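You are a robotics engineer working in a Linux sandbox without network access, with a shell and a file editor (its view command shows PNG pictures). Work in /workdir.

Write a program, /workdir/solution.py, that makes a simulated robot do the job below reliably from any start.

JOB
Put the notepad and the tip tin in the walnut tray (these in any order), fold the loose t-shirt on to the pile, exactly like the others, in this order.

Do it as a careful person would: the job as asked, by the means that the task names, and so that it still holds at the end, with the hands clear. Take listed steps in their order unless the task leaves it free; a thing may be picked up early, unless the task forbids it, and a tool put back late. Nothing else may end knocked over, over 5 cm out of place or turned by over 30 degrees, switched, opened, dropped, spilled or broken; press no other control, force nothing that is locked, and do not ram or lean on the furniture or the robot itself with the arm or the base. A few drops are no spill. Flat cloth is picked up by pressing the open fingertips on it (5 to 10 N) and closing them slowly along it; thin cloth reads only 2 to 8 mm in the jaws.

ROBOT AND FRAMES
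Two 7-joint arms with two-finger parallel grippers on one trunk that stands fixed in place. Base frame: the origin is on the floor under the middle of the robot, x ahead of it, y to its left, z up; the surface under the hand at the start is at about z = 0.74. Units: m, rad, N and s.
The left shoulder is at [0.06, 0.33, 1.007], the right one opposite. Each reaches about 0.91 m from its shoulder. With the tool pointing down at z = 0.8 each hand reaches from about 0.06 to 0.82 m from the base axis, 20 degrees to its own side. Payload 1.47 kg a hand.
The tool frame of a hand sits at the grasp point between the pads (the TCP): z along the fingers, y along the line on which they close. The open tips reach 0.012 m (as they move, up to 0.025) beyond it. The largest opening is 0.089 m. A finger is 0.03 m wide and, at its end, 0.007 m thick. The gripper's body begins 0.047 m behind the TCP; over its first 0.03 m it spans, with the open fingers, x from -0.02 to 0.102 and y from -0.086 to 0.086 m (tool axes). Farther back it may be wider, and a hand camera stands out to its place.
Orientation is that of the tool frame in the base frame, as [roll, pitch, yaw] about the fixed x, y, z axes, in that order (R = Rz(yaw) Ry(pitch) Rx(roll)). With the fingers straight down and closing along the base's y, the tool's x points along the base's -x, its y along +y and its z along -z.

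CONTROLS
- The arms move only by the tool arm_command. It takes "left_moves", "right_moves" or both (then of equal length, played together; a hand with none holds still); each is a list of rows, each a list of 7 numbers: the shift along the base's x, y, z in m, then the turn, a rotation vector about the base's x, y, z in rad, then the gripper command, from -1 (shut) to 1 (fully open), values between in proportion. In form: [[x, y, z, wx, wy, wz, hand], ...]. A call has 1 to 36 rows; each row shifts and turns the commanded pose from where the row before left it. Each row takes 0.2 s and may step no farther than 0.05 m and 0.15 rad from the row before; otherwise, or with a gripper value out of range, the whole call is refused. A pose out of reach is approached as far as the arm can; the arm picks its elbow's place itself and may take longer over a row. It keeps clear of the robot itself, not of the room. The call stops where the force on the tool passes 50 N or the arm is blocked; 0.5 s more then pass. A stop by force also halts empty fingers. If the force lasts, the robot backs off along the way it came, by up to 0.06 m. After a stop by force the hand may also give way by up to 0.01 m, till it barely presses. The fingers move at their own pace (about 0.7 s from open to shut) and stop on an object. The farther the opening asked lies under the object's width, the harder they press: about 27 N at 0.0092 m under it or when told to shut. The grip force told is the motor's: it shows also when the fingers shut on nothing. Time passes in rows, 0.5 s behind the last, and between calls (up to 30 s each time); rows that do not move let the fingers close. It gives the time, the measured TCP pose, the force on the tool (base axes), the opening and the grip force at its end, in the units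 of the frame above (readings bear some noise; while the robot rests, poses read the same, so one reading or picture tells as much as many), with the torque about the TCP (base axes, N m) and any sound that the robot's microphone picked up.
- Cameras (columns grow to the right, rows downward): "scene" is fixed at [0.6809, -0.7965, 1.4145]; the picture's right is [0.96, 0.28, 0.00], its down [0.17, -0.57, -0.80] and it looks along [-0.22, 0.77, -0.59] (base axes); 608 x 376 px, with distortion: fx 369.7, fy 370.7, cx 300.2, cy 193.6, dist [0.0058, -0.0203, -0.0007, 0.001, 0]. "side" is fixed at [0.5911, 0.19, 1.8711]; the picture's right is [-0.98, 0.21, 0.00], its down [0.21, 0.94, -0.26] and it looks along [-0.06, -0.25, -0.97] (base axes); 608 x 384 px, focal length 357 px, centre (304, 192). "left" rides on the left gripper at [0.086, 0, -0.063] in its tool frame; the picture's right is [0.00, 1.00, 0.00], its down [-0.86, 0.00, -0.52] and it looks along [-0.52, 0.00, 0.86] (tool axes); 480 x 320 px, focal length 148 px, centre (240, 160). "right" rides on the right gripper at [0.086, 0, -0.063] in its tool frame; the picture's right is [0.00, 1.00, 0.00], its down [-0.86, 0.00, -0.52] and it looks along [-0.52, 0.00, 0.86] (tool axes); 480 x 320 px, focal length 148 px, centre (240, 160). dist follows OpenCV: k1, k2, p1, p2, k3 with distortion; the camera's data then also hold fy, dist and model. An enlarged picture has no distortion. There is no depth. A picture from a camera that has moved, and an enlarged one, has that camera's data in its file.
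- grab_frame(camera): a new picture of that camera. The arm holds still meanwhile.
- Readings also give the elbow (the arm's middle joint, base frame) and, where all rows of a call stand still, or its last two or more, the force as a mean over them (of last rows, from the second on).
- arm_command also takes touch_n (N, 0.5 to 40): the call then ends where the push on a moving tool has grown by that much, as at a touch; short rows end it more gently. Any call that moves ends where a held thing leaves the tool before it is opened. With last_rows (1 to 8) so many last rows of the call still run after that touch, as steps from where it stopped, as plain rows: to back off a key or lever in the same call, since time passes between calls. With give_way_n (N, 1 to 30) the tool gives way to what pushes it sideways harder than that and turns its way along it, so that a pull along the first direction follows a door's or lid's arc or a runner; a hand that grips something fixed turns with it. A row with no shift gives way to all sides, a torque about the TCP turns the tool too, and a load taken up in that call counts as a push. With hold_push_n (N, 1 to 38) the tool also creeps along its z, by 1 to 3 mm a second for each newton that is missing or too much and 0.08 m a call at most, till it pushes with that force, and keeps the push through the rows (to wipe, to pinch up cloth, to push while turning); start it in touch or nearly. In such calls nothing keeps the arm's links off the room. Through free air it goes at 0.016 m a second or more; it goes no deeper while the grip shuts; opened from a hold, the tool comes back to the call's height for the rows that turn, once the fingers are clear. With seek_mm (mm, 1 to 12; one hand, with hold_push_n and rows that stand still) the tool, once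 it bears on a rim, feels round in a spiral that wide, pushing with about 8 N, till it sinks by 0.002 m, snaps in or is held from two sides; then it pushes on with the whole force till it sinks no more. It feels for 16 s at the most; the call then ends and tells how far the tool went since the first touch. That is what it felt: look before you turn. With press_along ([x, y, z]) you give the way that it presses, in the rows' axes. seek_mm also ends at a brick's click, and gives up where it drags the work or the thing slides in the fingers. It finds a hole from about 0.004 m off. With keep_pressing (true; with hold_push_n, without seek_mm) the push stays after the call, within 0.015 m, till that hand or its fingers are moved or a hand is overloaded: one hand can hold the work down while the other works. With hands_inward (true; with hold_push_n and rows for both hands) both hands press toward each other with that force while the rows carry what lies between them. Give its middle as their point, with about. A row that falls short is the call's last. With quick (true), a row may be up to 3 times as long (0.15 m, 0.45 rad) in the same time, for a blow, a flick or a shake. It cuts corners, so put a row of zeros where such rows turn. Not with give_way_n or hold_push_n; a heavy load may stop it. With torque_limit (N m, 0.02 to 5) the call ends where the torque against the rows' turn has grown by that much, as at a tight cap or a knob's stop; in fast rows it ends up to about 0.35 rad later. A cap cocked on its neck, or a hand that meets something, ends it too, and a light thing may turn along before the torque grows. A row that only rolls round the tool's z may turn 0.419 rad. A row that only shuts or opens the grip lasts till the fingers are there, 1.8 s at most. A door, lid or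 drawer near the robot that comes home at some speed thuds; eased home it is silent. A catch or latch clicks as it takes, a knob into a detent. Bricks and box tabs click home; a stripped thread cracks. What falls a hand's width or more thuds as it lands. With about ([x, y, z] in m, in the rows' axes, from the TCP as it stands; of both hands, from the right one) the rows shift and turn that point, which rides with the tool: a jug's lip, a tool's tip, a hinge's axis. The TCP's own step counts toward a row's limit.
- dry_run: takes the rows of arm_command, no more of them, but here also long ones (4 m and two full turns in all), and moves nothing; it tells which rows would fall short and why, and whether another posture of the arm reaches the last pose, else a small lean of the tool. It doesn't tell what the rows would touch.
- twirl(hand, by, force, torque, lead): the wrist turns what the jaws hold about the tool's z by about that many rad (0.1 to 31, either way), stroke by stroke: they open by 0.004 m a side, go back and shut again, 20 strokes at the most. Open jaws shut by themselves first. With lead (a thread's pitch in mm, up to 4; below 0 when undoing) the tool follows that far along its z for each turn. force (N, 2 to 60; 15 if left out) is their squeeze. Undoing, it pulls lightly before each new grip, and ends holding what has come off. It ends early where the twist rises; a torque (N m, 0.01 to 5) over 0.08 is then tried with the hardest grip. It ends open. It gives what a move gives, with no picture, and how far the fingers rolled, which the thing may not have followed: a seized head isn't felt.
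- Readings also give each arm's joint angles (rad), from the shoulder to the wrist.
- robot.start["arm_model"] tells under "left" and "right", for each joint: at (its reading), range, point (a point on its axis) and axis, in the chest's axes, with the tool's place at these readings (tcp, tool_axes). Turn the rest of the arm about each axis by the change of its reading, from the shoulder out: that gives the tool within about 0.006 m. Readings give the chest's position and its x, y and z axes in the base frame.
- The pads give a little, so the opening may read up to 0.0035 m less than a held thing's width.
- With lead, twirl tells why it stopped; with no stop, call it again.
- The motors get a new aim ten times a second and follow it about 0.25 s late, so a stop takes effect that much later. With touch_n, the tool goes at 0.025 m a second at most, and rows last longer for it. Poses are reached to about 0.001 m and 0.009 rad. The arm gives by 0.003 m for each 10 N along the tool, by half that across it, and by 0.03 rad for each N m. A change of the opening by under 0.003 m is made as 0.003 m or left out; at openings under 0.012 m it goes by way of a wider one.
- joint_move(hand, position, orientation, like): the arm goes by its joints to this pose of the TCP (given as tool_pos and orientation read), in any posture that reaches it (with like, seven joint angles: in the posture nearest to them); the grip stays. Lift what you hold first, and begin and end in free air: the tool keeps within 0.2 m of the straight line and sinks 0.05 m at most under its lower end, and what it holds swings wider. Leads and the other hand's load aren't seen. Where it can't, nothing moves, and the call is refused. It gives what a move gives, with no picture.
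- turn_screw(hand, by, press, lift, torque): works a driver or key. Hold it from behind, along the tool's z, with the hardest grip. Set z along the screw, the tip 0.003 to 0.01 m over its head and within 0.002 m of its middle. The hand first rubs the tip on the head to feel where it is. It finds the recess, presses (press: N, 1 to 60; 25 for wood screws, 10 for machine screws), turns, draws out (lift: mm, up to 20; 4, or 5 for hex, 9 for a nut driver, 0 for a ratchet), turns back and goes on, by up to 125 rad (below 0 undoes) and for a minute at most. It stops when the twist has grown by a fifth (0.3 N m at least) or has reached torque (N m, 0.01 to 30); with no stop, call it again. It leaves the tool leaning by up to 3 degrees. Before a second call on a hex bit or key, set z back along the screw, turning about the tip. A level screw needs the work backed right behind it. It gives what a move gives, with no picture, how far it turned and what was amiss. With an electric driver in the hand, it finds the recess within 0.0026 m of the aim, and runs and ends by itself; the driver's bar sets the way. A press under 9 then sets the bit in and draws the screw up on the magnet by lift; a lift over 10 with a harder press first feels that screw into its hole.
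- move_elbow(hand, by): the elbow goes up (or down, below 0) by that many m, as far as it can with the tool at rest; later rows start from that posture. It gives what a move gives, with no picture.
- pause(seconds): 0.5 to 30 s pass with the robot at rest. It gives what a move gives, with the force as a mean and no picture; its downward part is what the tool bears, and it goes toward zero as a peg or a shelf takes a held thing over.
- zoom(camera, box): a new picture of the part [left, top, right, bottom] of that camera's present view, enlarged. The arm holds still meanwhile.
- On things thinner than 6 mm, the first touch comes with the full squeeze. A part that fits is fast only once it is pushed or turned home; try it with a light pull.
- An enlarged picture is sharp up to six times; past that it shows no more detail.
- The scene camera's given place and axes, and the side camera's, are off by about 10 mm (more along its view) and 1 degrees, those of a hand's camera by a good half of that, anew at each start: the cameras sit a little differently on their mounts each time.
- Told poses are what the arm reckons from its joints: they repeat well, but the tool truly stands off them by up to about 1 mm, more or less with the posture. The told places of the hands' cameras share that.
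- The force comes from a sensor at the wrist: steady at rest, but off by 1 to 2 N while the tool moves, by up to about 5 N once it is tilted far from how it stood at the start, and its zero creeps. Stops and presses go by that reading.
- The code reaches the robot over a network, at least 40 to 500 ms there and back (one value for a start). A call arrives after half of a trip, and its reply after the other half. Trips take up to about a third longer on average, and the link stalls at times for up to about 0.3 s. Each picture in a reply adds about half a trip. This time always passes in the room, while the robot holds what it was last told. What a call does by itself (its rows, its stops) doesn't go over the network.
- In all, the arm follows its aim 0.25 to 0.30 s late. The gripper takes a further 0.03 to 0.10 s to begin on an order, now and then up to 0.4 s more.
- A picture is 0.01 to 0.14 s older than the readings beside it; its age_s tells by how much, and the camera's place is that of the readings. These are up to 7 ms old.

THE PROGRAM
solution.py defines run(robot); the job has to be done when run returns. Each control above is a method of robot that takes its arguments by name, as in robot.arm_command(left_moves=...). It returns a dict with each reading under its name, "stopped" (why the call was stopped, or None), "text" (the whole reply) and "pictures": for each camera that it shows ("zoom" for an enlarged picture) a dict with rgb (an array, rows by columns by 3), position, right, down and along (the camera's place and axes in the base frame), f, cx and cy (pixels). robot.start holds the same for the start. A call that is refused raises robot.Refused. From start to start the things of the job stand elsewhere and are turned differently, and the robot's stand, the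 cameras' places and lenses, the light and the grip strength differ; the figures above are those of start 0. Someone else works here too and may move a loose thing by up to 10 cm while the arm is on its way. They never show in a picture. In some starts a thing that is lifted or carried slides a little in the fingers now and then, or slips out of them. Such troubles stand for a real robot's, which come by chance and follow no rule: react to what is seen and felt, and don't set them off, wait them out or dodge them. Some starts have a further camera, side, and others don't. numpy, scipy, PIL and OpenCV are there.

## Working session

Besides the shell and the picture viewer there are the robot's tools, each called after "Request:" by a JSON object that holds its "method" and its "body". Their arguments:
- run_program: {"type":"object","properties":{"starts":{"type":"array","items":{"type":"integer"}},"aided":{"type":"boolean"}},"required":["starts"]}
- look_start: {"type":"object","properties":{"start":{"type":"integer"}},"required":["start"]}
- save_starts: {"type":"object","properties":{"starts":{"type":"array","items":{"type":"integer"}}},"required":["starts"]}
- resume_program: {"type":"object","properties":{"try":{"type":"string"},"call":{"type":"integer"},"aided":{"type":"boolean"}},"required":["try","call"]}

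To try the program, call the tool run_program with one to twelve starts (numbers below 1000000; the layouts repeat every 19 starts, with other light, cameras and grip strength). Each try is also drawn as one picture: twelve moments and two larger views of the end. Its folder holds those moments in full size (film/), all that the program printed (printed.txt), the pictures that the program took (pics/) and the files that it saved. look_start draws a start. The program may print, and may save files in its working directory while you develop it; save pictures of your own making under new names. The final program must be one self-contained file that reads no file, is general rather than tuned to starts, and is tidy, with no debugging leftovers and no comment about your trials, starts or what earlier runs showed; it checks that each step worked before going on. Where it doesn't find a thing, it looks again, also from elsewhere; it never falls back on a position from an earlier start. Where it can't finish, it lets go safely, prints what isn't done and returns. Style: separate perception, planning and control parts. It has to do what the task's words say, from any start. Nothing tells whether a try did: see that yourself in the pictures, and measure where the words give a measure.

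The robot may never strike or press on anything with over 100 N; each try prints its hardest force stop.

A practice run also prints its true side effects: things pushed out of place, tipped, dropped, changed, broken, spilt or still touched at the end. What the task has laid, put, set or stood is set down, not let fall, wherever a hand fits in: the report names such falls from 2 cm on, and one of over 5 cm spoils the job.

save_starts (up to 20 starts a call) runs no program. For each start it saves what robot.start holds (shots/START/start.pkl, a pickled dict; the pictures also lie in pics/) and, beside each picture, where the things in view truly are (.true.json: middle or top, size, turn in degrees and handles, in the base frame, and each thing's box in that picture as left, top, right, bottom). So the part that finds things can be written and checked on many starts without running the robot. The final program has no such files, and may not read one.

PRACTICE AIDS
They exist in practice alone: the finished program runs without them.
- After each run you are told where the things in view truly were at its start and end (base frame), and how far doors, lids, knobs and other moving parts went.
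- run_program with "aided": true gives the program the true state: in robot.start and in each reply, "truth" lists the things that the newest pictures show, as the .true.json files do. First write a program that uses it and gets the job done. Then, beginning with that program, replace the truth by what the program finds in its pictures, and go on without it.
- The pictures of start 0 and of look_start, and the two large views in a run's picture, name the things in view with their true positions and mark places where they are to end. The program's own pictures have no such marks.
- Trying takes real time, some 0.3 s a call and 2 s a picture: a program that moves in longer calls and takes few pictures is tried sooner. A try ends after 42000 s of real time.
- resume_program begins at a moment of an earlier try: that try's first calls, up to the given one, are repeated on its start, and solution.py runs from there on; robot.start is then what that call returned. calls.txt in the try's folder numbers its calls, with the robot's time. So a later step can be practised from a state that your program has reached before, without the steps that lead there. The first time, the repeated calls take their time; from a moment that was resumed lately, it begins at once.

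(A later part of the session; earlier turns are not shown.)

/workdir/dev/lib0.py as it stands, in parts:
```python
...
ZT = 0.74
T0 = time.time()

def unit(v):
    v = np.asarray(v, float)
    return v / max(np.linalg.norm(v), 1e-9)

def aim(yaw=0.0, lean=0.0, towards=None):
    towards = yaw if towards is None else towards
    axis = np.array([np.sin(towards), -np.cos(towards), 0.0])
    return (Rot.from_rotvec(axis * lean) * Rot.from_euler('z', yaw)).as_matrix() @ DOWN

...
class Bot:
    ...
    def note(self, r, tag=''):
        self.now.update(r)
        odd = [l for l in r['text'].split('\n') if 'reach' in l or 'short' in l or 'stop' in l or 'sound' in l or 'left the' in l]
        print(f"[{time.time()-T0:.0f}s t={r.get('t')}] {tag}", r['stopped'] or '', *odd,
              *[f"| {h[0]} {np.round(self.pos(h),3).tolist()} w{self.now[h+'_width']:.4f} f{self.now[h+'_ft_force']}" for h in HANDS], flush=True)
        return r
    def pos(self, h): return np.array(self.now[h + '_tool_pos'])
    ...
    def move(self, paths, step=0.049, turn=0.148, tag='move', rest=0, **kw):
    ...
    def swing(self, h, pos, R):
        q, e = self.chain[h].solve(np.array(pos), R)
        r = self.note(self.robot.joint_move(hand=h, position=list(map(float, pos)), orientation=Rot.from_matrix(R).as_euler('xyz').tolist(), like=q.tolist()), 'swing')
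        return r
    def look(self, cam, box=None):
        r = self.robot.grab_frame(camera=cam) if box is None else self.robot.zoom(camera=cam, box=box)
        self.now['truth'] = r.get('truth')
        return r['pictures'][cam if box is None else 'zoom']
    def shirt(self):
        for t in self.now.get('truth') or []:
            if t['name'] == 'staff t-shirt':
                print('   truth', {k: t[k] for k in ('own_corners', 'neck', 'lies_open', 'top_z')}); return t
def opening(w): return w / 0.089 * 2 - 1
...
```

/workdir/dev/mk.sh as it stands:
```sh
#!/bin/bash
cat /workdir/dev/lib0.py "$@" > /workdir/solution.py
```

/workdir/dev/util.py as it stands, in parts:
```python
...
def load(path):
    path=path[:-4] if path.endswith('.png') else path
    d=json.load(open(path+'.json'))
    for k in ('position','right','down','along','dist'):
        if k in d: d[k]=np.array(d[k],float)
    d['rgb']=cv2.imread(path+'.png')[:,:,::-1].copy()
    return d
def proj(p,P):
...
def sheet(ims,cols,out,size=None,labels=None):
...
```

```bash
cd /workdir; ls runs; for d in $(ls -d runs/* | tail -4); do echo $d; cat $d/printed.txt | cut -c1-260; done; ls -la --time-style=full-iso runs/*/film.png
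```

```text
002_start0
003_start0
003_start1
003_start7
003_start9
runs/003_start0
[2s t=3.8] swing  | l [0.502, 0.355, 1.151] w0.0887 f[0.1, -0.1, -0.2] | r [0.367, -0.137, 1.109] w0.0887 f[0.0, 0.2, 0.0]
[4s t=6.8] swing  | l [0.502, 0.355, 1.15] w0.0887 f[0.2, 0.0, -0.2] | r [0.45, -0.3, 1.2] w0.0887 f[0.1, 0.1, 0.0]
[6s t=9.2] move  | l [0.503, 0.356, 0.881] w0.0887 f[0.2, 0.1, -0.1] | r [0.45, -0.3, 1.2] w0.0887 f[0.1, 0.2, 0.1]
[13s t=10.3] move  | l [0.501, 0.354, 0.8] w0.0887 f[0.0, 0.1, 2.1] | r [0.45, -0.3, 1.2] w0.0887 f[-0.1, 0.0, 0.2]
[82s t=13.5] shut  | l [0.501, 0.355, 0.8] w0.0133 f[0.5, 1.0, 2.6] | r [0.45, -0.3, 1.2] w0.0887 f[0.0, 0.1, 0.1]
[150s t=17.1] move  | l [0.48, 0.084, 1.418] w0.0125 f[0.5, 0.1, -1.7] | r [0.45, -0.3, 1.2] w0.0887 f[0.1, 0.2, 0.0]
   truth {'own_corners': [[0.51, 0.085, 1.04], [0.56, 0.135, 1.197], [0.565, 0.09, 1.341], [0.593, 0.056, 1.142]], 'neck': [0.577, 0.121, 1.347], 'lies_open': 0.09, 'top_z': 1.444}
[200s t=20.2] move  | l [0.48, 0.415, 1.05] w0.0125 f[0.0, 0.1, -1.2] | r [0.45, -0.3, 1.2] w0.0887 f[0.3, 0.4, 0.1]
   truth {'own_corners': [[0.425, 0.355, 0.742], [0.482, 0.454, 0.805], [0.532, 0.425, 0.939], [0.522, 0.377, 0.741]], 'neck': [0.542, 0.441, 0.932], 'lies_open': 0.09, 'top_z': 1.062}
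runs/003_start1
[2s t=4.0] swing  | l [0.551, 0.188, 1.15] w0.0889 f[-0.1, 0.1, 0.0] | r [0.379, -0.265, 1.091] w0.0889 f[0.1, 0.1, 0.0]
[4s t=7.1] swing  | l [0.551, 0.187, 1.15] w0.0889 f[0.0, 0.2, -0.3] | r [0.45, -0.3, 1.2] w0.0889 f[0.0, 0.1, -0.2]
[6s t=9.8] move  | l [0.551, 0.186, 0.881] w0.0889 f[-0.2, 0.0, 0.0] | r [0.45, -0.3, 1.2] w0.0889 f[0.1, 0.1, -0.1]
[14s t=10.9] move  | l [0.552, 0.187, 0.8] w0.0889 f[-0.4, 0.1, 2.4] | r [0.45, -0.3, 1.2] w0.0889 f[0.1, 0.1, 0.0]
[79s t=14.2] shut  | l [0.552, 0.188, 0.801] w0.0129 f[0.2, 0.9, 2.6] | r [0.45, -0.3, 1.2] w0.0889 f[0.1, 0.0, 0.0]
[129s t=17.0] move  | l [0.53, -0.051, 1.419] w0.0125 f[0.4, -0.3, -1.4] | r [0.45, -0.3, 1.2] w0.0889 f[0.0, 0.1, 0.0]
   truth {'own_corners': [[0.537, -0.048, 1.025], [0.638, -0.016, 1.203], [0.613, -0.074, 1.346], [0.632, -0.083, 1.142]], 'neck': [0.607, -0.007, 1.357], 'lies_open': 0.08, 'top_z': 1.443}
[180s t=20.3] move  | l [0.529, 0.28, 1.05] w0.0125 f[0.0, -0.3, -1.5] | r [0.45, -0.3, 1.2] w0.0889 f[0.1, 0.0, -0.3]
   truth {'own_corners': [[0.46, 0.217, 0.742], [0.557, 0.316, 0.806], [0.585, 0.266, 0.945], [0.576, 0.233, 0.742]], 'neck': [0.588, 0.318, 0.947], 'lies_open': 0.09, 'top_z': 1.062}
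runs/003_start7
[2s t=4.0] swing  | l [0.454, 0.269, 1.15] w0.0890 f[-0.2, 0.2, 0.1] | r [0.349, -0.177, 1.113] w0.0890 f[0.0, 0.0, 0.0]
[4s t=7.3] swing  | l [0.454, 0.269, 1.15] w0.0890 f[-0.2, 0.2, 0.2] | r [0.45, -0.3, 1.2] w0.0890 f[-0.4, 0.3, 0.2]
[6s t=10.5] move  | l [0.454, 0.268, 0.88] w0.0890 f[0.4, -0.2, 0.0] | r [0.45, -0.3, 1.2] w0.0890 f[-0.3, 0.4, 0.5]
[15s t=11.9] move  | l [0.456, 0.269, 0.801] w0.0890 f[-0.1, 0.1, 1.7] | r [0.45, -0.3, 1.2] w0.0890 f[0.3, 0.2, 0.1]
[94s t=15.7] shut  | l [0.455, 0.269, 0.801] w0.0112 f[0.3, 1.3, 2.9] | r [0.45, -0.3, 1.2] w0.0890 f[-0.2, 0.4, 0.2]
[152s t=18.9] move  | l [0.53, 0.061, 1.419] w0.0102 f[-0.3, 0.7, -0.7] | r [0.45, -0.3, 1.2] w0.0890 f[-0.2, 0.0, 0.6]
   truth {'own_corners': [[0.526, 0.119, 1.037], [0.646, 0.088, 1.209], [0.608, 0.041, 1.35], [0.627, 0.037, 1.141]], 'neck': [0.621, 0.096, 1.381], 'lies_open': 0.08, 'top_z': 1.457}
[223s t=23.6] move  | l [0.53, 0.39, 1.05] w0.0102 f[-0.2, 0.5, -1.0] | r [0.45, -0.3, 1.2] w0.0890 f[-0.3, 0.3, 0.3]
   truth {'own_corners': [[0.462, 0.359, 0.742], [0.59, 0.425, 0.811], [0.584, 0.373, 0.949], [0.579, 0.338, 0.742]], 'neck': [0.607, 0.413, 0.963], 'lies_open': 0.09, 'top_z': 1.064}
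runs/003_start9
[2s t=3.6] swing  | l [0.471, 0.375, 1.15] w0.0887 f[0.6, 0.0, 0.2] | r [0.369, -0.128, 1.091] w0.0887 f[0.0, 0.2, 0.3]
[4s t=6.7] swing  | l [0.471, 0.375, 1.15] w0.0887 f[0.3, 0.3, 0.0] | r [0.45, -0.3, 1.2] w0.0887 f[-0.1, 0.0, 0.3]
[5s t=8.6] move  | l [0.471, 0.375, 0.88] w0.0887 f[0.1, -0.1, 0.1] | r [0.45, -0.3, 1.2] w0.0887 f[-0.4, -0.5, 0.4]
[14s t=9.7] move  | l [0.471, 0.375, 0.802] w0.0887 f[0.4, 0.4, 2.4] | r [0.45, -0.3, 1.2] w0.0887 f[-0.4, -0.2, -0.3]
[70s t=12.4] shut  | l [0.472, 0.376, 0.802] w0.0105 f[0.7, 0.6, 2.9] | r [0.45, -0.3, 1.2] w0.0887 f[-0.2, -0.2, -0.2]
[121s t=15.5] move  | l [0.478, 0.053, 1.419] w0.0099 f[-0.4, 0.2, -1.5] | r [0.45, -0.3, 1.2] w0.0887 f[-0.4, 0.2, -0.1]
   truth {'own_corners': [[0.513, 0.011, 0.924], [0.424, 0.092, 0.92], [0.555, 0.008, 1.342], [0.549, 0.01, 1.126]], 'neck': [0.559, 0.043, 1.367], 'lies_open': 0.08, 'top_z': 1.457}
[162s t=18.7] move  | l [0.481, 0.382, 1.049] w0.0099 f[0.4, -0.5, -1.1] | r [0.45, -0.3, 1.2] w0.0887 f[-0.1, 0.0, -0.1]
   truth {'own_corners': [[0.493, 0.184, 0.744], [0.402, 0.256, 0.742], [0.546, 0.349, 0.939], [0.512, 0.337, 0.741]], 'neck': [0.536, 0.375, 0.962], 'lies_open': 0.13, 'top_z': 1.07}
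-rw-r--r-- 1 agent agent 1122485 1970-01-01 00:00:00.000000000 +0000 runs/002_start0/film.png
-rw-r--r-- 1 agent agent 1164987 1970-01-01 00:00:00.000000000 +0000 runs/003_start0/film.png
-rw-r--r-- 1 agent agent 1160046 1970-01-01 00:00:00.000000000 +0000 runs/003_start1/film.png
-rw-r--r-- 1 agent agent 1077718 1970-01-01 00:00:00.000000000 +0000 runs/003_start7/film.png
-rw-r--r-- 1 agent agent 1223944 1970-01-01 00:00:00.000000000 +0000 runs/003_start9/film.png
```

```bash
cd /workdir; ls runs/003_start0/pics | tr '\n' ' '; python3 -c "
import sys; sys.path.insert(0,'dev')
from util import *
f=[]
for s in (0,9):
    g=sorted(glob.glob(f'runs/003_start{s}/pics/*.png'))[4:]
    f+=g
sheet(f,3,'tmp/a.png',(500,320),[x[5:] for x in f])
"
```

```text
000_left.json 000_left.png 000_right.json 000_right.png 000_scene.json 000_scene.png 000_side.json 000_side.png 004_left.json 004_left.png 005_right.json 005_right.png 011_scene.json 011_scene.png 013_scene.json 013_scene.png 014_right.json 014_right.png 015_side.json 015_side.png 
```

View /workdir/tmp/a.png

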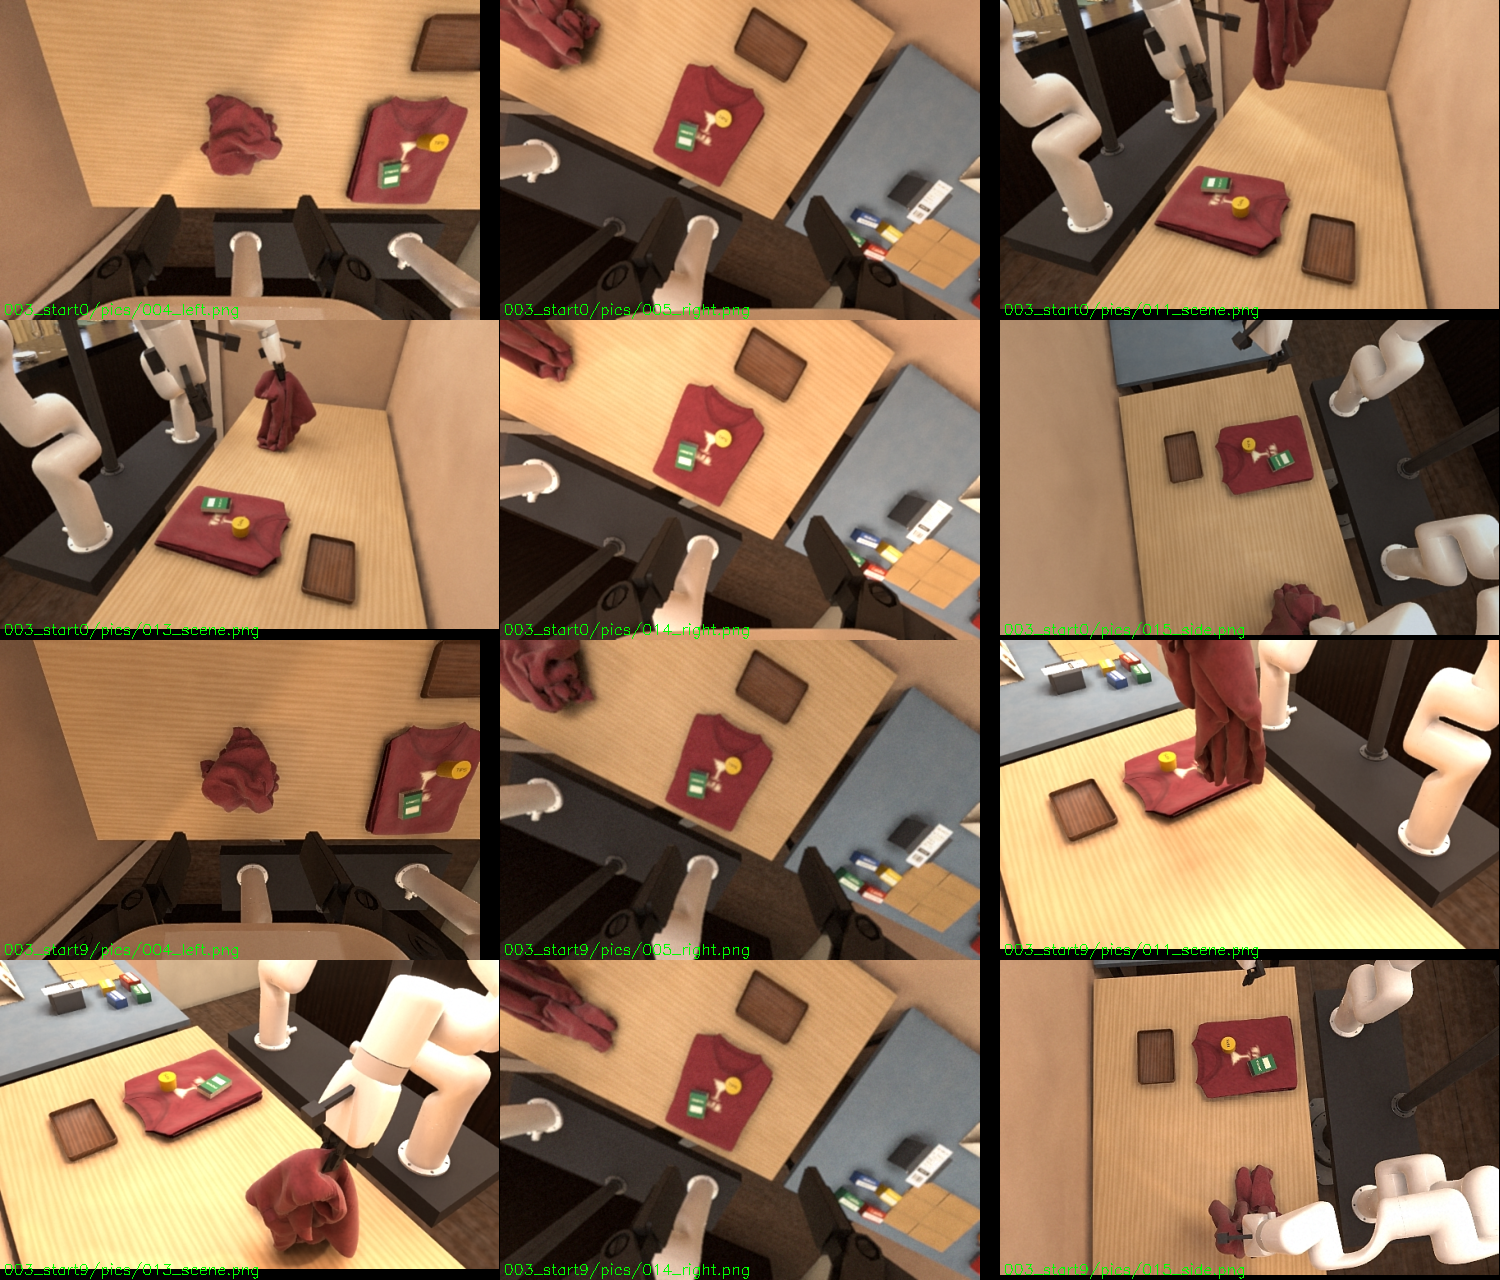

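```bash
cd /workdir; python3 - <<'EOF'
s=open('dev/lib0.py').read()
s=s.replace("T0 = time.time()\n","T0 = time.time()\nLOG = open('log.txt', 'w')\ndef log(*a, **k): print(*a, file=LOG, flush=True)\n")
s=s.replace("        print(f\"[{time","        log(f\"[{time").replace("print('   truth'","log('   truth'")
s+='''
def which(robot, table):
    c = [t for t in robot.start['truth'] if t['name'] == 'staff t-shirt'][0]['centre']
    return min(table, key=lambda s: np.linalg.norm(np.array(HEAPS[s]) - c[:2]))
'''
import json,glob
H={}
for k in range(19):
    for f in glob.glob(f'shots/{k}/pics/*.true.json'):
        for t in json.load(open(f))['things']:
            if t['name']=='staff t-shirt': H[k]=t['centre'][:2]
s+='HEAPS='+repr(H)+'\n'
open('dev/lib0.py','w').write(s)
EOF
cat > dev/e2.py <<'EOF'
def run(robot):
    b = Bot(robot)
    T = {t['name']: t for t in robot.start['truth']}
    V = {0: (0.05, 'across', 7), 1: (0.05, 'along', 7), 7: (0.089, 'across', 7), 9: (0.035, 'across', 7), 4: (0.035, 'along', 7), 11: (0.05, 'across', 4)}
    s = which(robot, V); w, mode, F = V[s]; log(s, V[s])
    sh = T['staff t-shirt']
    c = np.array(sh['centre']); k = np.array(sh['own_corners'][1])
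    yp = T['folded red t-shirt']['centre'][1] + 0.15
    x0 = T['walnut tray']['top'][0] - 0.53
    b.swing('left', [k[0], k[1] + 0.15, 0.9], aim(0, 0))
    b.swing('right', [0.45, -0.3, 1.2], aim(0.5, 0.3))
    b.look('left')
    if s == 0:
        for ww in (0.089, 0.07, 0.05, 0.035, 0.02, 0.0):
            b.move({'left': [([k[0], k[1] + 0.2, 0.775], None, opening(ww))]}, rest=3)
            b.move({'left': [([k[0], k[1] + 0.2, 0.73],)]}, step=0.002, touch_n=4, tag='touch')
            b.note(robot.pause(seconds=0.5))
    d = unit((k - c)[:2]); a = np.arctan2(d[1], d[0])
    yaw = a if mode == 'across' else a - np.pi / 2
    p = k[:2] - d * (0.022 if mode == 'across' else 0.015)
    b.move({'left': [([*b.pos('left')[:2], 0.88],), ([*p, 0.88], aim(yaw), opening(w))]})
    b.look('left')
    b.move({'left': [([*p, 0.775],)]})
    b.note(robot.arm_command(left_moves=[[0, 0, 0, 0, 0, 0, opening(w)]] * 4 + [[0, 0, 0, 0, 0, 0, float(g)] for g in np.linspace(opening(w), -1, 6)[1:]], hold_push_n=F), 'pinch')
    b.grip['left'] = -1
    b.look('left', [160, 160, 320, 270]); b.look('scene'); b.shirt()
    x = x0 + 0.25
    b.move({'left': [([*p, 0.85],), ([x, 0.35, 1.3], aim(0, 0.8)), ([0.45, 0.25, 1.74], aim(0, 2.0))]}, step=0.07)
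    b.move({'right': [([0.42, -0.25, 1.25], aim(1.4, 1.9))]}, step=0.12, turn=0.4)
    b.look('scene'); b.look('right'); b.shirt()
EOF
dev/mk.sh dev/e2.py
```

```text
(no output)
```

Request:
{"method": "run_program", "body": {"starts": [0,1,7,9,4,11], "aided": true}}

```text
start 0: the program ran to its end; ended at 59 s after 31 calls; force stops 0; side effects: staff tee is still touched; picture: runs/004_start0/film.png
truly, at the start (base frame, m): notepad middle [0.392, -0.128, 0.787], turned -78.0 degrees; walnut tray top [0.76, -0.24, 0.744], turned -90.0 degrees; tip tin middle [0.499, -0.213, 0.797], turned -92.0 degrees; staff t-shirt middle [0.502, 0.355, 0.784], its own corners (two of the hem, then the upper outer ends) [[0.535, 0.293, 0.741], [0.464, 0.491, 0.748], [0.542, 0.425, 0.741], [0.545, 0.385, 0.741]], the middle of its top edge [0.548, 0.444, 0.741], 14% lying open; folded red t-shirt middle [0.45, -0.175, 0.769], turned -91.0 degrees; folded red t-shirt middle [0.456, -0.185, 0.749], turned -94.0 degrees
truly, at the end (base frame, m): notepad middle [0.392, -0.128, 0.787], turned -78.0 degrees; walnut tray top [0.76, -0.24, 0.744], turned -90.0 degrees; tip tin middle [0.499, -0.213, 0.797], turned -92.0 degrees; staff t-shirt middle [0.481, 0.25, 1.299], its own corners (two of the hem, then the upper outer ends) [[0.442, 0.175, 1.304], [0.466, 0.25, 1.762], [0.534, 0.253, 1.205], [0.479, 0.22, 0.969]], the middle of its top edge [0.404, 0.307, 1.058], 8% lying open

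start 1: the program ran to its end; ended at 22 s after 13 calls; force stops 0; side effects: staff tee is still touched; picture: runs/004_start1/film.png
truly, at the start (base frame, m): notepad middle [0.454, -0.257, 0.787], turned -81.0 degrees; walnut tray top [0.81, -0.39, 0.744], turned -90.0 degrees; tip tin middle [0.556, -0.347, 0.797], turned -95.0 degrees; staff t-shirt middle [0.551, 0.187, 0.784], its own corners (two of the hem, then the upper outer ends) [[0.576, 0.122, 0.741], [0.532, 0.328, 0.748], [0.601, 0.251, 0.741], [0.598, 0.212, 0.741]], the middle of its top edge [0.609, 0.269, 0.741], 14% lying open; folded red t-shirt middle [0.509, -0.306, 0.769], turned -94.0 degrees; folded red t-shirt middle [0.514, -0.32, 0.749], turned -97.0 degrees
truly, at the end (base frame, m): notepad middle [0.454, -0.257, 0.787], turned -81.0 degrees; walnut tray top [0.81, -0.39, 0.744], turned -90.0 degrees; tip tin middle [0.556, -0.347, 0.797], turned -95.0 degrees; staff t-shirt middle [0.482, 0.251, 1.314], its own corners (two of the hem, then the upper outer ends) [[0.576, 0.237, 1.327], [0.466, 0.253, 1.747], [0.519, 0.25, 1.219], [0.472, 0.242, 0.995]], the middle of its top edge [0.398, 0.277, 1.065], 7% lying open

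start 7: the program ran to its end; ended at 29 s after 13 calls; force stops 0; side effects: staff tee is still touched; picture: runs/004_start7/film.png
truly, at the start (base frame, m): notepad middle [0.454, -0.162, 0.787], turned -74.0 degrees; walnut tray top [0.81, -0.29, 0.744], turned -90.0 degrees; tip tin middle [0.566, -0.238, 0.797], turned -88.0 degrees; staff t-shirt middle [0.454, 0.269, 0.784], its own corners (two of the hem, then the upper outer ends) [[0.465, 0.201, 0.741], [0.464, 0.41, 0.748], [0.516, 0.322, 0.741], [0.505, 0.284, 0.741]], the middle of its top edge [0.527, 0.338, 0.741], 14% lying open; folded red t-shirt middle [0.515, -0.204, 0.769], turned -87.0 degrees; folded red t-shirt middle [0.52, -0.209, 0.749], turned -89.0 degrees
truly, at the end (base frame, m): notepad middle [0.454, -0.162, 0.787], turned -74.0 degrees; walnut tray top [0.81, -0.29, 0.744], turned -90.0 degrees; tip tin middle [0.566, -0.238, 0.797], turned -88.0 degrees; staff t-shirt middle [0.47, 0.251, 1.315], its own corners (two of the hem, then the upper outer ends) [[0.557, 0.233, 1.307], [0.454, 0.248, 1.747], [0.437, 0.264, 1.221], [0.461, 0.217, 0.985]], the middle of its top edge [0.399, 0.319, 1.083], 8% lying open

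start 9: the program ran to its end; ended at 27 s after 13 calls; force stops 0; side effects: staff tee is still touched; picture: runs/004_start9/film.png
truly, at the start (base frame, m): notepad middle [0.387, -0.168, 0.787], turned -75.0 degrees; walnut tray top [0.76, -0.24, 0.744], turned -90.0 degrees; tip tin middle [0.498, -0.246, 0.797], turned -89.0 degrees; staff t-shirt middle [0.471, 0.375, 0.784], its own corners (two of the hem, then the upper outer ends) [[0.462, 0.306, 0.741], [0.52, 0.507, 0.748], [0.545, 0.408, 0.741], [0.524, 0.374, 0.741]], the middle of its top edge [0.561, 0.42, 0.741], 14% lying open; folded red t-shirt middle [0.448, -0.211, 0.769], turned -88.0 degrees; folded red t-shirt middle [0.453, -0.217, 0.749], turned -90.0 degrees
truly, at the end (base frame, m): notepad middle [0.387, -0.168, 0.787], turned -75.0 degrees; walnut tray top [0.76, -0.24, 0.744], turned -90.0 degrees; tip tin middle [0.498, -0.246, 0.797], turned -89.0 degrees; staff t-shirt middle [0.487, 0.255, 1.295], its own corners (two of the hem, then the upper outer ends) [[0.515, 0.266, 1.304], [0.465, 0.249, 1.748], [0.513, 0.27, 1.198], [0.532, 0.264, 0.969]], the middle of its top edge [0.382, 0.259, 1.051], 8% lying open

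start 4: the program ran to its end; ended at 24 s after 13 calls; force stops 0; side effects: staff tee is still touched; picture: runs/004_start4/film.png
truly, at the start (base frame, m): notepad middle [0.443, -0.253, 0.787], turned -73.0 degrees; walnut tray top [0.81, -0.29, 0.744], turned -90.0 degrees; tip tin middle [0.556, -0.327, 0.797], turned -87.0 degrees; staff t-shirt middle [0.512, 0.356, 0.784], its own corners (two of the hem, then the upper outer ends) [[0.523, 0.287, 0.741], [0.521, 0.497, 0.748], [0.574, 0.409, 0.741], [0.563, 0.371, 0.741]], the middle of its top edge [0.585, 0.425, 0.741], 14% lying open; folded red t-shirt middle [0.505, -0.294, 0.769], turned -86.0 degrees; folded red t-shirt middle [0.51, -0.298, 0.749], turned -89.0 degrees
truly, at the end (base frame, m): notepad middle [0.443, -0.253, 0.787], turned -73.0 degrees; walnut tray top [0.81, -0.29, 0.744], turned -90.0 degrees; tip tin middle [0.556, -0.327, 0.797], turned -87.0 degrees; staff t-shirt middle [0.482, 0.242, 1.293], its own corners (two of the hem, then the upper outer ends) [[0.464, 0.328, 1.321], [0.464, 0.25, 1.745], [0.461, 0.229, 1.185], [0.483, 0.188, 0.973]], the middle of its top edge [0.389, 0.217, 1.04], 7% lying open

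start 11: the program ran to its end; ended at 27 s after 13 calls; force stops 0; side effects: staff tee is still touched; picture: runs/004_start11/film.png
truly, at the start (base frame, m): notepad middle [0.396, -0.236, 0.787], turned -71.0 degrees; walnut tray top [0.76, -0.34, 0.744], turned -90.0 degrees; tip tin middle [0.513, -0.306, 0.797], turned -85.0 degrees; staff t-shirt middle [0.5, 0.273, 0.784], its own corners (two of the hem, then the upper outer ends) [[0.494, 0.204, 0.741], [0.545, 0.407, 0.748], [0.573, 0.309, 0.741], [0.553, 0.275, 0.741]], the middle of its top edge [0.588, 0.322, 0.741], 14% lying open; folded red t-shirt middle [0.46, -0.275, 0.769], turned -84.0 degrees; folded red t-shirt middle [0.464, -0.276, 0.749], turned -86.0 degrees
truly, at the end (base frame, m): notepad middle [0.396, -0.236, 0.787], turned -71.0 degrees; walnut tray top [0.76, -0.34, 0.744], turned -90.0 degrees; tip tin middle [0.513, -0.306, 0.797], turned -85.0 degrees; staff t-shirt middle [0.48, 0.25, 1.322], its own corners (two of the hem, then the upper outer ends) [[0.493, 0.149, 1.319], [0.456, 0.25, 1.765], [0.477, 0.235, 1.242], [0.492, 0.234, 0.996]], the middle of its top edge [0.381, 0.263, 1.087], 8% lying open
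```

```bash
cd /workdir; cat runs/004_start0/log.txt | cut -d'|' -f1,2 | cut -c1-200; for s in 1 7 9 4 11; do echo $s; tail -6 runs/004_start$s/log.txt | cut -d'|' -f1,2| cut -c1-200; done
```

```text
0 (0.05, 'across', 7)
[2s t=3.1] swing  | l [0.464, 0.641, 0.901] w0.0887 f[0.0, -0.1, 0.2] 
[4s t=6.2] swing  | l [0.464, 0.641, 0.9] w0.0887 f[0.1, 0.1, 0.0] 
[5s t=8.2] move  | l [0.464, 0.691, 0.774] w0.0887 f[0.1, 0.1, 0.1] 
[7s t=11.7] touch stopped in row 15 (left hand): the force on the tool changed by as much as was asked; the commanded pose now lies on the row's line, as far along as the tool got stopped in row 15 (l
[9s t=12.9]   | l [0.464, 0.691, 0.752] w0.0887 f[0.1, -0.2, 0.4] 
[9s t=14.3] move  | l [0.464, 0.691, 0.775] w0.0699 f[0.1, 0.3, -0.2] 
[11s t=17.2] touch stopped in row 11 (left hand): the force on the tool changed by as much as was asked; the commanded pose now lies on the row's line, as far along as the tool got stopped in row 11 (
[12s t=18.3]   | l [0.464, 0.691, 0.759] w0.0699 f[0.1, 0.0, 0.3] 
[13s t=19.8] move  | l [0.464, 0.691, 0.775] w0.0499 f[0.0, 0.1, 0.1] 
[15s t=22.2] touch stopped in row 9 (left hand): the force on the tool changed by as much as was asked; the commanded pose now lies on the row's line, as far along as the tool got stopped in row 9 (le
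[16s t=23.3]   | l [0.464, 0.691, 0.763] w0.0499 f[-0.1, 0.1, 0.2] 
[17s t=24.7] move  | l [0.464, 0.691, 0.775] w0.0348 f[0.1, 0.1, -0.2] 
[18s t=26.9] touch stopped in row 8 (left hand): the force on the tool changed by as much as was asked; the commanded pose now lies on the row's line, as far along as the tool got stopped in row 8 (le
[19s t=28.0]   | l [0.464, 0.691, 0.765] w0.0348 f[-0.1, 0.1, 0.3] 
[20s t=29.4] move  | l [0.464, 0.691, 0.775] w0.0200 f[0.1, 0.0, 0.0] 
[21s t=31.6] touch stopped in row 8 (left hand): the force on the tool changed by as much as was asked; the commanded pose now lies on the row's line, as far along as the tool got stopped in row 8 (le
[22s t=32.7]   | l [0.464, 0.691, 0.765] w0.0200 f[0.2, -0.1, 0.2] 
[25s t=34.2] move  | l [0.464, 0.691, 0.775] w0.0000 f[0.1, 0.0, -0.1] 
[26s t=36.2] touch stopped in row 7 (left hand): the force on the tool changed by as much as was asked; the commanded pose now lies on the row's line, as far along as the tool got stopped in row 7 (le
[27s t=37.4]   | l [0.464, 0.691, 0.764] w0.0000 f[0.1, 0.1, 0.4] 
[30s t=41.4] move  | l [0.47, 0.47, 0.88] w0.0496 f[0.1, 0.1, -0.1] 
[41s t=42.8] move  | l [0.47, 0.47, 0.775] w0.0496 f[0.0, 0.3, 0.1] 
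[148s t=51.0] pinch  | l [0.471, 0.47, 0.769] w0.0041 f[-1.1, -0.1, 6.7] 
   truth {'own_corners': [[0.535, 0.293, 0.741], [0.467, 0.487, 0.744], [0.543, 0.425, 0.741], [0.545, 0.385, 0.741]], 'neck': [0.548, 0.444, 0.741], 'lies_open': 0.13, 'top_z': 0.857}
[244s t=57.2] move  | l [0.449, 0.249, 1.737] w0.0032 f[0.4, 0.6, -2.1] 
[258s t=58.9] move  | l [0.449, 0.25, 1.736] w0.0032 f[0.3, 0.6, -2.2] 
   truth {'own_corners': [[0.442, 0.176, 1.303], [0.466, 0.25, 1.762], [0.535, 0.252, 1.205], [0.48, 0.219, 0.969]], 'neck': [0.407, 0.307, 1.057], 'lies_open': 0.08, 'top_z': 1.762}
1
[15s t=10.0] move  | l [0.534, 0.313, 0.776] w0.0502 f[0.2, -0.1, 0.2] 
[81s t=14.2] pinch  | l [0.536, 0.313, 0.769] w0.0042 f[0.1, -1.1, 6.4] 
   truth {'own_corners': [[0.576, 0.122, 0.741], [0.537, 0.314, 0.748], [0.605, 0.249, 0.741], [0.598, 0.212, 0.741]], 'neck': [0.614, 0.268, 0.741], 'lies_open': 0.14, 'top_z': 0.856}
[137s t=19.1] move  | l [0.448, 0.252, 1.736] w0.0042 f[1.3, -0.2, -1.5] 
[152s t=20.8] move  | l [0.447, 0.251, 1.736] w0.0042 f[0.2, 0.1, -1.8] 
   truth {'own_corners': [[0.578, 0.238, 1.328], [0.466, 0.253, 1.747], [0.52, 0.249, 1.219], [0.472, 0.238, 0.995]], 'neck': [0.399, 0.279, 1.065], 'lies_open': 0.07, 'top_z': 1.762}
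7
[15s t=13.1] move  | l [0.462, 0.388, 0.774] w0.0890 f[0.0, -0.5, -0.2] 
[78s t=18.0] pinch  | l [0.463, 0.389, 0.764] w0.0051 f[-1.3, -0.3, 7.6] 
   truth {'own_corners': [[0.465, 0.201, 0.741], [0.466, 0.396, 0.755], [0.516, 0.321, 0.741], [0.505, 0.284, 0.741]], 'neck': [0.527, 0.338, 0.741], 'lies_open': 0.13, 'top_z': 0.857}
[172s t=25.1] move  | l [0.449, 0.249, 1.738] w0.0048 f[-1.2, 1.2, -1.4] 
[206s t=27.3] move  | l [0.45, 0.25, 1.737] w0.0048 f[-1.3, 1.5, -1.4] 
   truth {'own_corners': [[0.554, 0.227, 1.307], [0.454, 0.248, 1.747], [0.435, 0.265, 1.221], [0.456, 0.216, 0.985]], 'neck': [0.399, 0.322, 1.083], 'lies_open': 0.08, 'top_z': 1.755}
9
[15s t=10.7] move  | l [0.513, 0.486, 0.776] w0.0354 f[0.2, -0.3, 0.5] 
[136s t=18.8] pinch  | l [0.514, 0.487, 0.769] w0.0082 f[-1.4, 0.1, 6.9] 
   truth {'own_corners': [[0.462, 0.306, 0.741], [0.517, 0.491, 0.749], [0.545, 0.408, 0.741], [0.524, 0.374, 0.741]], 'neck': [0.561, 0.42, 0.741], 'lies_open': 0.13, 'top_z': 0.857}
[216s t=24.5] move  | l [0.45, 0.25, 1.736] w0.0024 f[0.8, 0.1, -1.9] 
[238s t=26.3] move  | l [0.45, 0.25, 1.736] w0.0024 f[0.8, -0.5, -1.7] 
   truth {'own_corners': [[0.515, 0.268, 1.304], [0.465, 0.25, 1.748], [0.512, 0.272, 1.198], [0.532, 0.266, 0.968]], 'neck': [0.383, 0.251, 1.05], 'lies_open': 0.08, 'top_z': 1.761}
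4
[27s t=12.2] move  | l [0.52, 0.482, 0.775] w0.0353 f[-0.4, 0.1, 0.8] 
[85s t=15.9] pinch  | l [0.522, 0.483, 0.768] w0.0027 f[-0.7, -0.2, 6.3] 
   truth {'own_corners': [[0.523, 0.287, 0.741], [0.522, 0.483, 0.749], [0.576, 0.405, 0.741], [0.563, 0.371, 0.741]], 'neck': [0.588, 0.423, 0.741], 'lies_open': 0.13, 'top_z': 0.856}
[145s t=21.1] move  | l [0.448, 0.25, 1.738] w0.0023 f[0.7, -0.5, -0.2] 
[160s t=23.1] move  | l [0.448, 0.25, 1.737] w0.0023 f[0.8, -0.2, -0.3] 
   truth {'own_corners': [[0.46, 0.331, 1.321], [0.464, 0.25, 1.745], [0.462, 0.236, 1.185], [0.486, 0.196, 0.973]], 'neck': [0.39, 0.218, 1.04], 'lies_open': 0.07, 'top_z': 1.76}
11
[15s t=12.7] move  | l [0.538, 0.387, 0.775] w0.0501 f[0.1, 0.5, 0.6] 
[72s t=16.7] pinch  | l [0.539, 0.387, 0.769] w0.0036 f[-1.3, -0.1, 4.2] 
   truth {'own_corners': [[0.494, 0.204, 0.741], [0.545, 0.406, 0.754], [0.573, 0.309, 0.741], [0.553, 0.275, 0.741]], 'neck': [0.589, 0.322, 0.741], 'lies_open': 0.13, 'top_z': 0.857}
[153s t=23.1] move  | l [0.449, 0.25, 1.739] w0.0033 f[0.0, 0.0, -0.9] 
[177s t=25.1] move  | l [0.449, 0.25, 1.739] w0.0033 f[-0.3, -0.2, -1.2] 
   truth {'own_corners': [[0.488, 0.148, 1.318], [0.456, 0.25, 1.765], [0.476, 0.235, 1.242], [0.491, 0.232, 0.996]], 'neck': [0.383, 0.269, 1.087], 'lies_open': 0.08, 'top_z': 1.765}
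```

```bash
cd /workdir; python3 -c "
import sys; sys.path.insert(0,'dev')
from util import *
f=[]
for s in (0,1,7):
    g=sorted(glob.glob(f'runs/004_start{s}/pics/*.png'))[5:]
    f+=[g[0],g[1],g[3],g[4]]
sheet(f,4,'tmp/a.png',(420,280),[x[5:] for x in f])
"; tail -5 runs/004_start1/calls.txt
```

```text
9 14.6 s grab_frame
10 19.1 s arm_command
11 20.8 s arm_command
12 21.0 s grab_frame
13 21.3 s grab_frame
```

View /workdir/tmp/a.png

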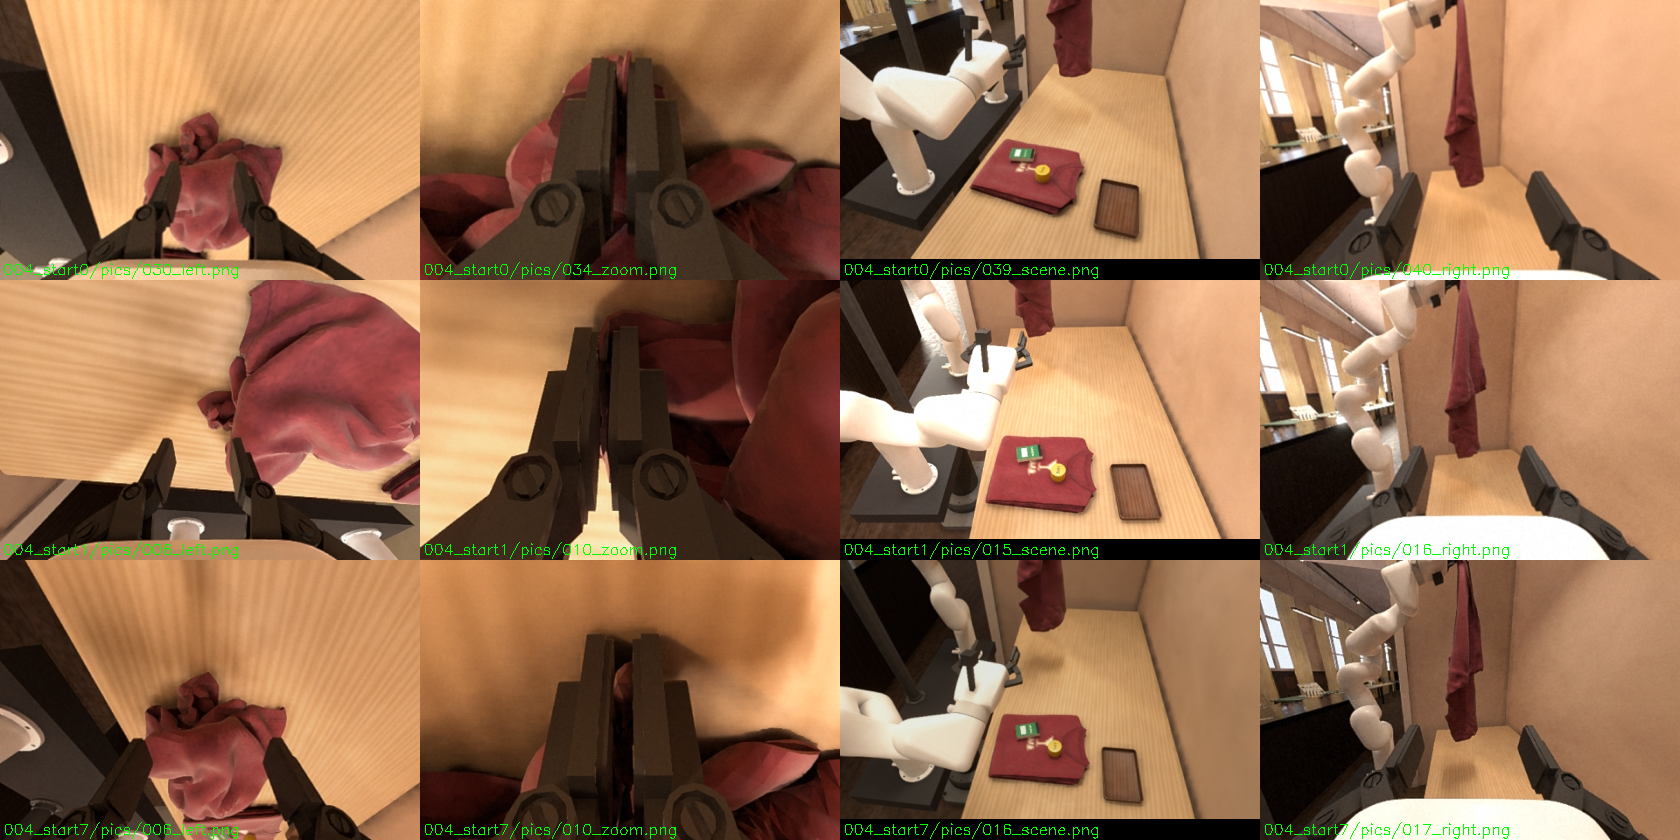

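```bash
cd /workdir; python3 -c "
import sys; sys.path.insert(0,'dev')
from util import *
np.set_printoptions(precision=2,suppress=True,linewidth=200)
rows=[]
for s in range(19):
  for cam in ('left','right'):
    p=load(f'shots/{s}/pics/000_{cam}')
    T={t['name']:t for t in json.load(open(f'shots/{s}/pics/000_scene.true.json'))['things']}
    im=cv2.GaussianBlur(p['rgb'].astype(np.float32),(0,0),1)
    def at(P):
        u,v=proj(p,P)
        if not(2<u<478 and 2<v<195): return np.full(3,np.nan)
        r,g,b=im[int(v),int(u)]; return np.array([(r-g)/(r+g),(g-b)/(g+b),r/255])
    h=np.array(T['staff t-shirt']['centre']); n=np.array(T['notepad']['centre']); t=np.array(T['tip tin']['centre'])
    rows.append(np.r_[at(h+[0,0,.04]),at(n+[0,-.11,-.008]),at([h[0],h[1]-.23,.74]),at(t+[0.0,0.017,.018]),at(n+[0.015,0.0,.008]),at(T['walnut tray']['top'])])
rows=np.array(rows)
for i,n in enumerate(['heap','pile','table','tin','pad','tray']):
    r=rows[:,3*i:3*i+3]; print(n,np.isfinite(r[:,0]).sum(),np.nanmin(r,0),np.nanmedian(r,0),np.nanmax(r,0))
ims=[]
for s in range(0,19,1):
    p=load(f'shots/{s}/pics/000_right'); im=cv2.GaussianBlur(p['rgb'].astype(np.float32),(0,0),0.8)+4
    r,g,b=im[...,0],im[...,1],im[...,2]
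    k=(r-g)/(r+g)-(g-b)/(g+b)
    v=cv2.applyColorMap(np.clip((k+0.1)/0.6*255,0,255).astype(np.uint8),cv2.COLORMAP_JET)
    ims.append(v)
sheet(ims,5,'tmp/a.png',(300,200))
" 2>&1 | grep -v Warn
```

```text
Traceback (most recent call last):
  File "<string>", line 16, in <module>
    rows.append(np.r_[at(h+[0,0,.04]),at(n+[0,-.11,-.008]),at([h[0],h[1]-.23,.74]),at(t+[0.0,0.017,.018]),at(n+[0.015,0.0,.008]),at(T['walnut tray']['top'])])
                                                                                                                                    ~~~~~~~~~~~~~~~~^^^^^^^
KeyError: 'top'
```

View /workdir/tmp/a.png

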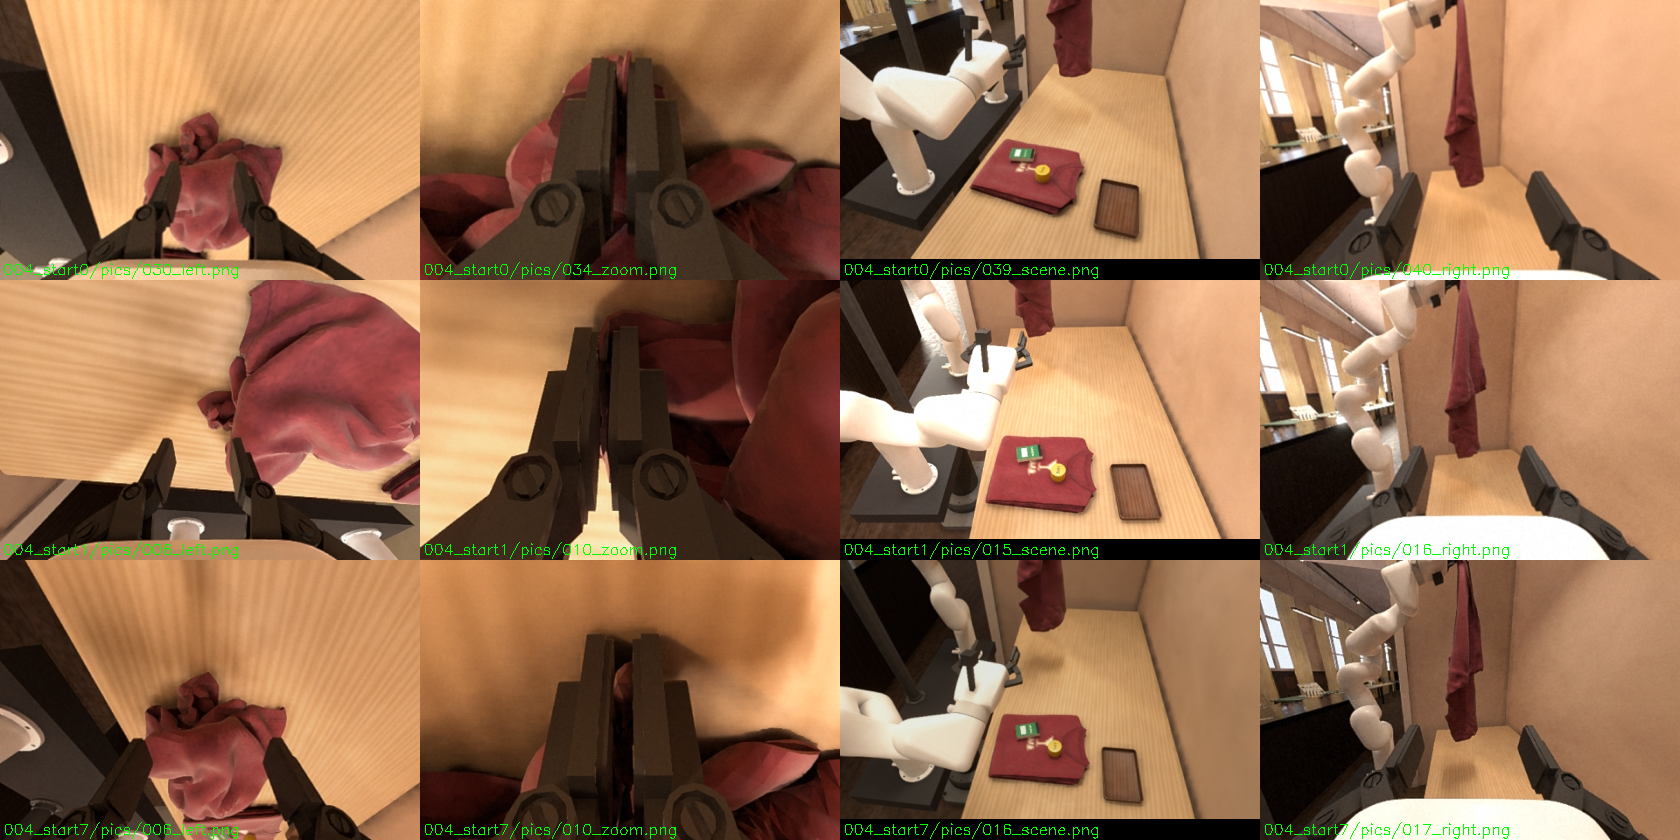

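```bash
cd /workdir; grep -o '{"name": "walnut[^}]*}' shots/10/pics/000_scene.true.json; python3 -c "
import sys; sys.path.insert(0,'dev')
from util import *
np.set_printoptions(precision=2,suppress=True,linewidth=200)
rows=[]
for s in range(19):
  for cam in ('left','right'):
    p=load(f'shots/{s}/pics/000_{cam}')
    T={t['name']:t for t in json.load(open(f'shots/{s}/pics/000_scene.true.json'))['things']}
    im=cv2.GaussianBlur(p['rgb'].astype(np.float32),(0,0),1)
    def at(P):
        u,v=proj(p,P)
        if not(2<u<478 and 2<v<195): return np.full(3,np.nan)
        r,g,b=im[int(v),int(u)]; return np.array([(r-g)/(r+g),(g-b)/(g+b),r/255])
    h=np.array(T['staff t-shirt']['centre']); n=np.array(T['notepad']['centre']); t=np.array(T['tip tin']['centre'])
    rows.append(np.r_[at(h+[0,0,.04]),at(n+[0,-.11,-.008]),at([h[0],h[1]-.23,.74]),at(t+[0.0,0.017,.018]),at(n+[0.015,0.0,.008])])
rows=np.array(rows)
for i,n in enumerate(['heap','pile','table','tin','pad']):
    r=rows[:,3*i:3*i+3]; print(n,np.isfinite(r[:,0]).sum(),np.nanmin(r,0),np.nanmedian(r,0),np.nanmax(r,0))
ims=[]
for s in range(0,19,1):
    p=load(f'shots/{s}/pics/000_right'); im=cv2.GaussianBlur(p['rgb'].astype(np.float32),(0,0),0.8)+4
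    r,g,b=im[...,0],im[...,1],im[...,2]
    k=(r-g)/(r+g)-(g-b)/(g+b)
    v=cv2.applyColorMap(np.clip((k+0.1)/0.6*255,0,255).astype(np.uint8),cv2.COLORMAP_JET)
    ims.append(v)
sheet(ims,5,'tmp/a.png',(240,160))
" 2>&1 | grep -v Warn
```

```text
{"name": "walnut tray", "top": [0.76, -0.39, 0.744], "size": [0.192, 0.122], "yaw": -90.0}
{"name": "walnut tray", "centre": [0.76, -0.39, 0.751], "size": [0.2, 0.13, 0.022], "yaw": -90.0, "tilt": 0, "foot_top_z": [0.74, 0.762], "box": [143, 171, 201, 231]}
heap 31 [ 0.23 -0.02  0.31] [0.33 0.03 0.53] [0.41 0.06 0.93]
pile 33 [ 0.3  -0.07  0.37] [0.42 0.   0.52] [0.48 0.05 0.79]
table 37 [0.04 0.12 0.64] [0.13 0.17 0.86] [0.17 0.24 1.  ]
tin 33 [0.02 0.44 0.62] [0.14 0.62 0.81] [0.22 0.75 1.  ]
pad 37 [-0.3   0.03  0.23] [-0.09  0.18  0.57] [0.11 0.24 0.81]
```

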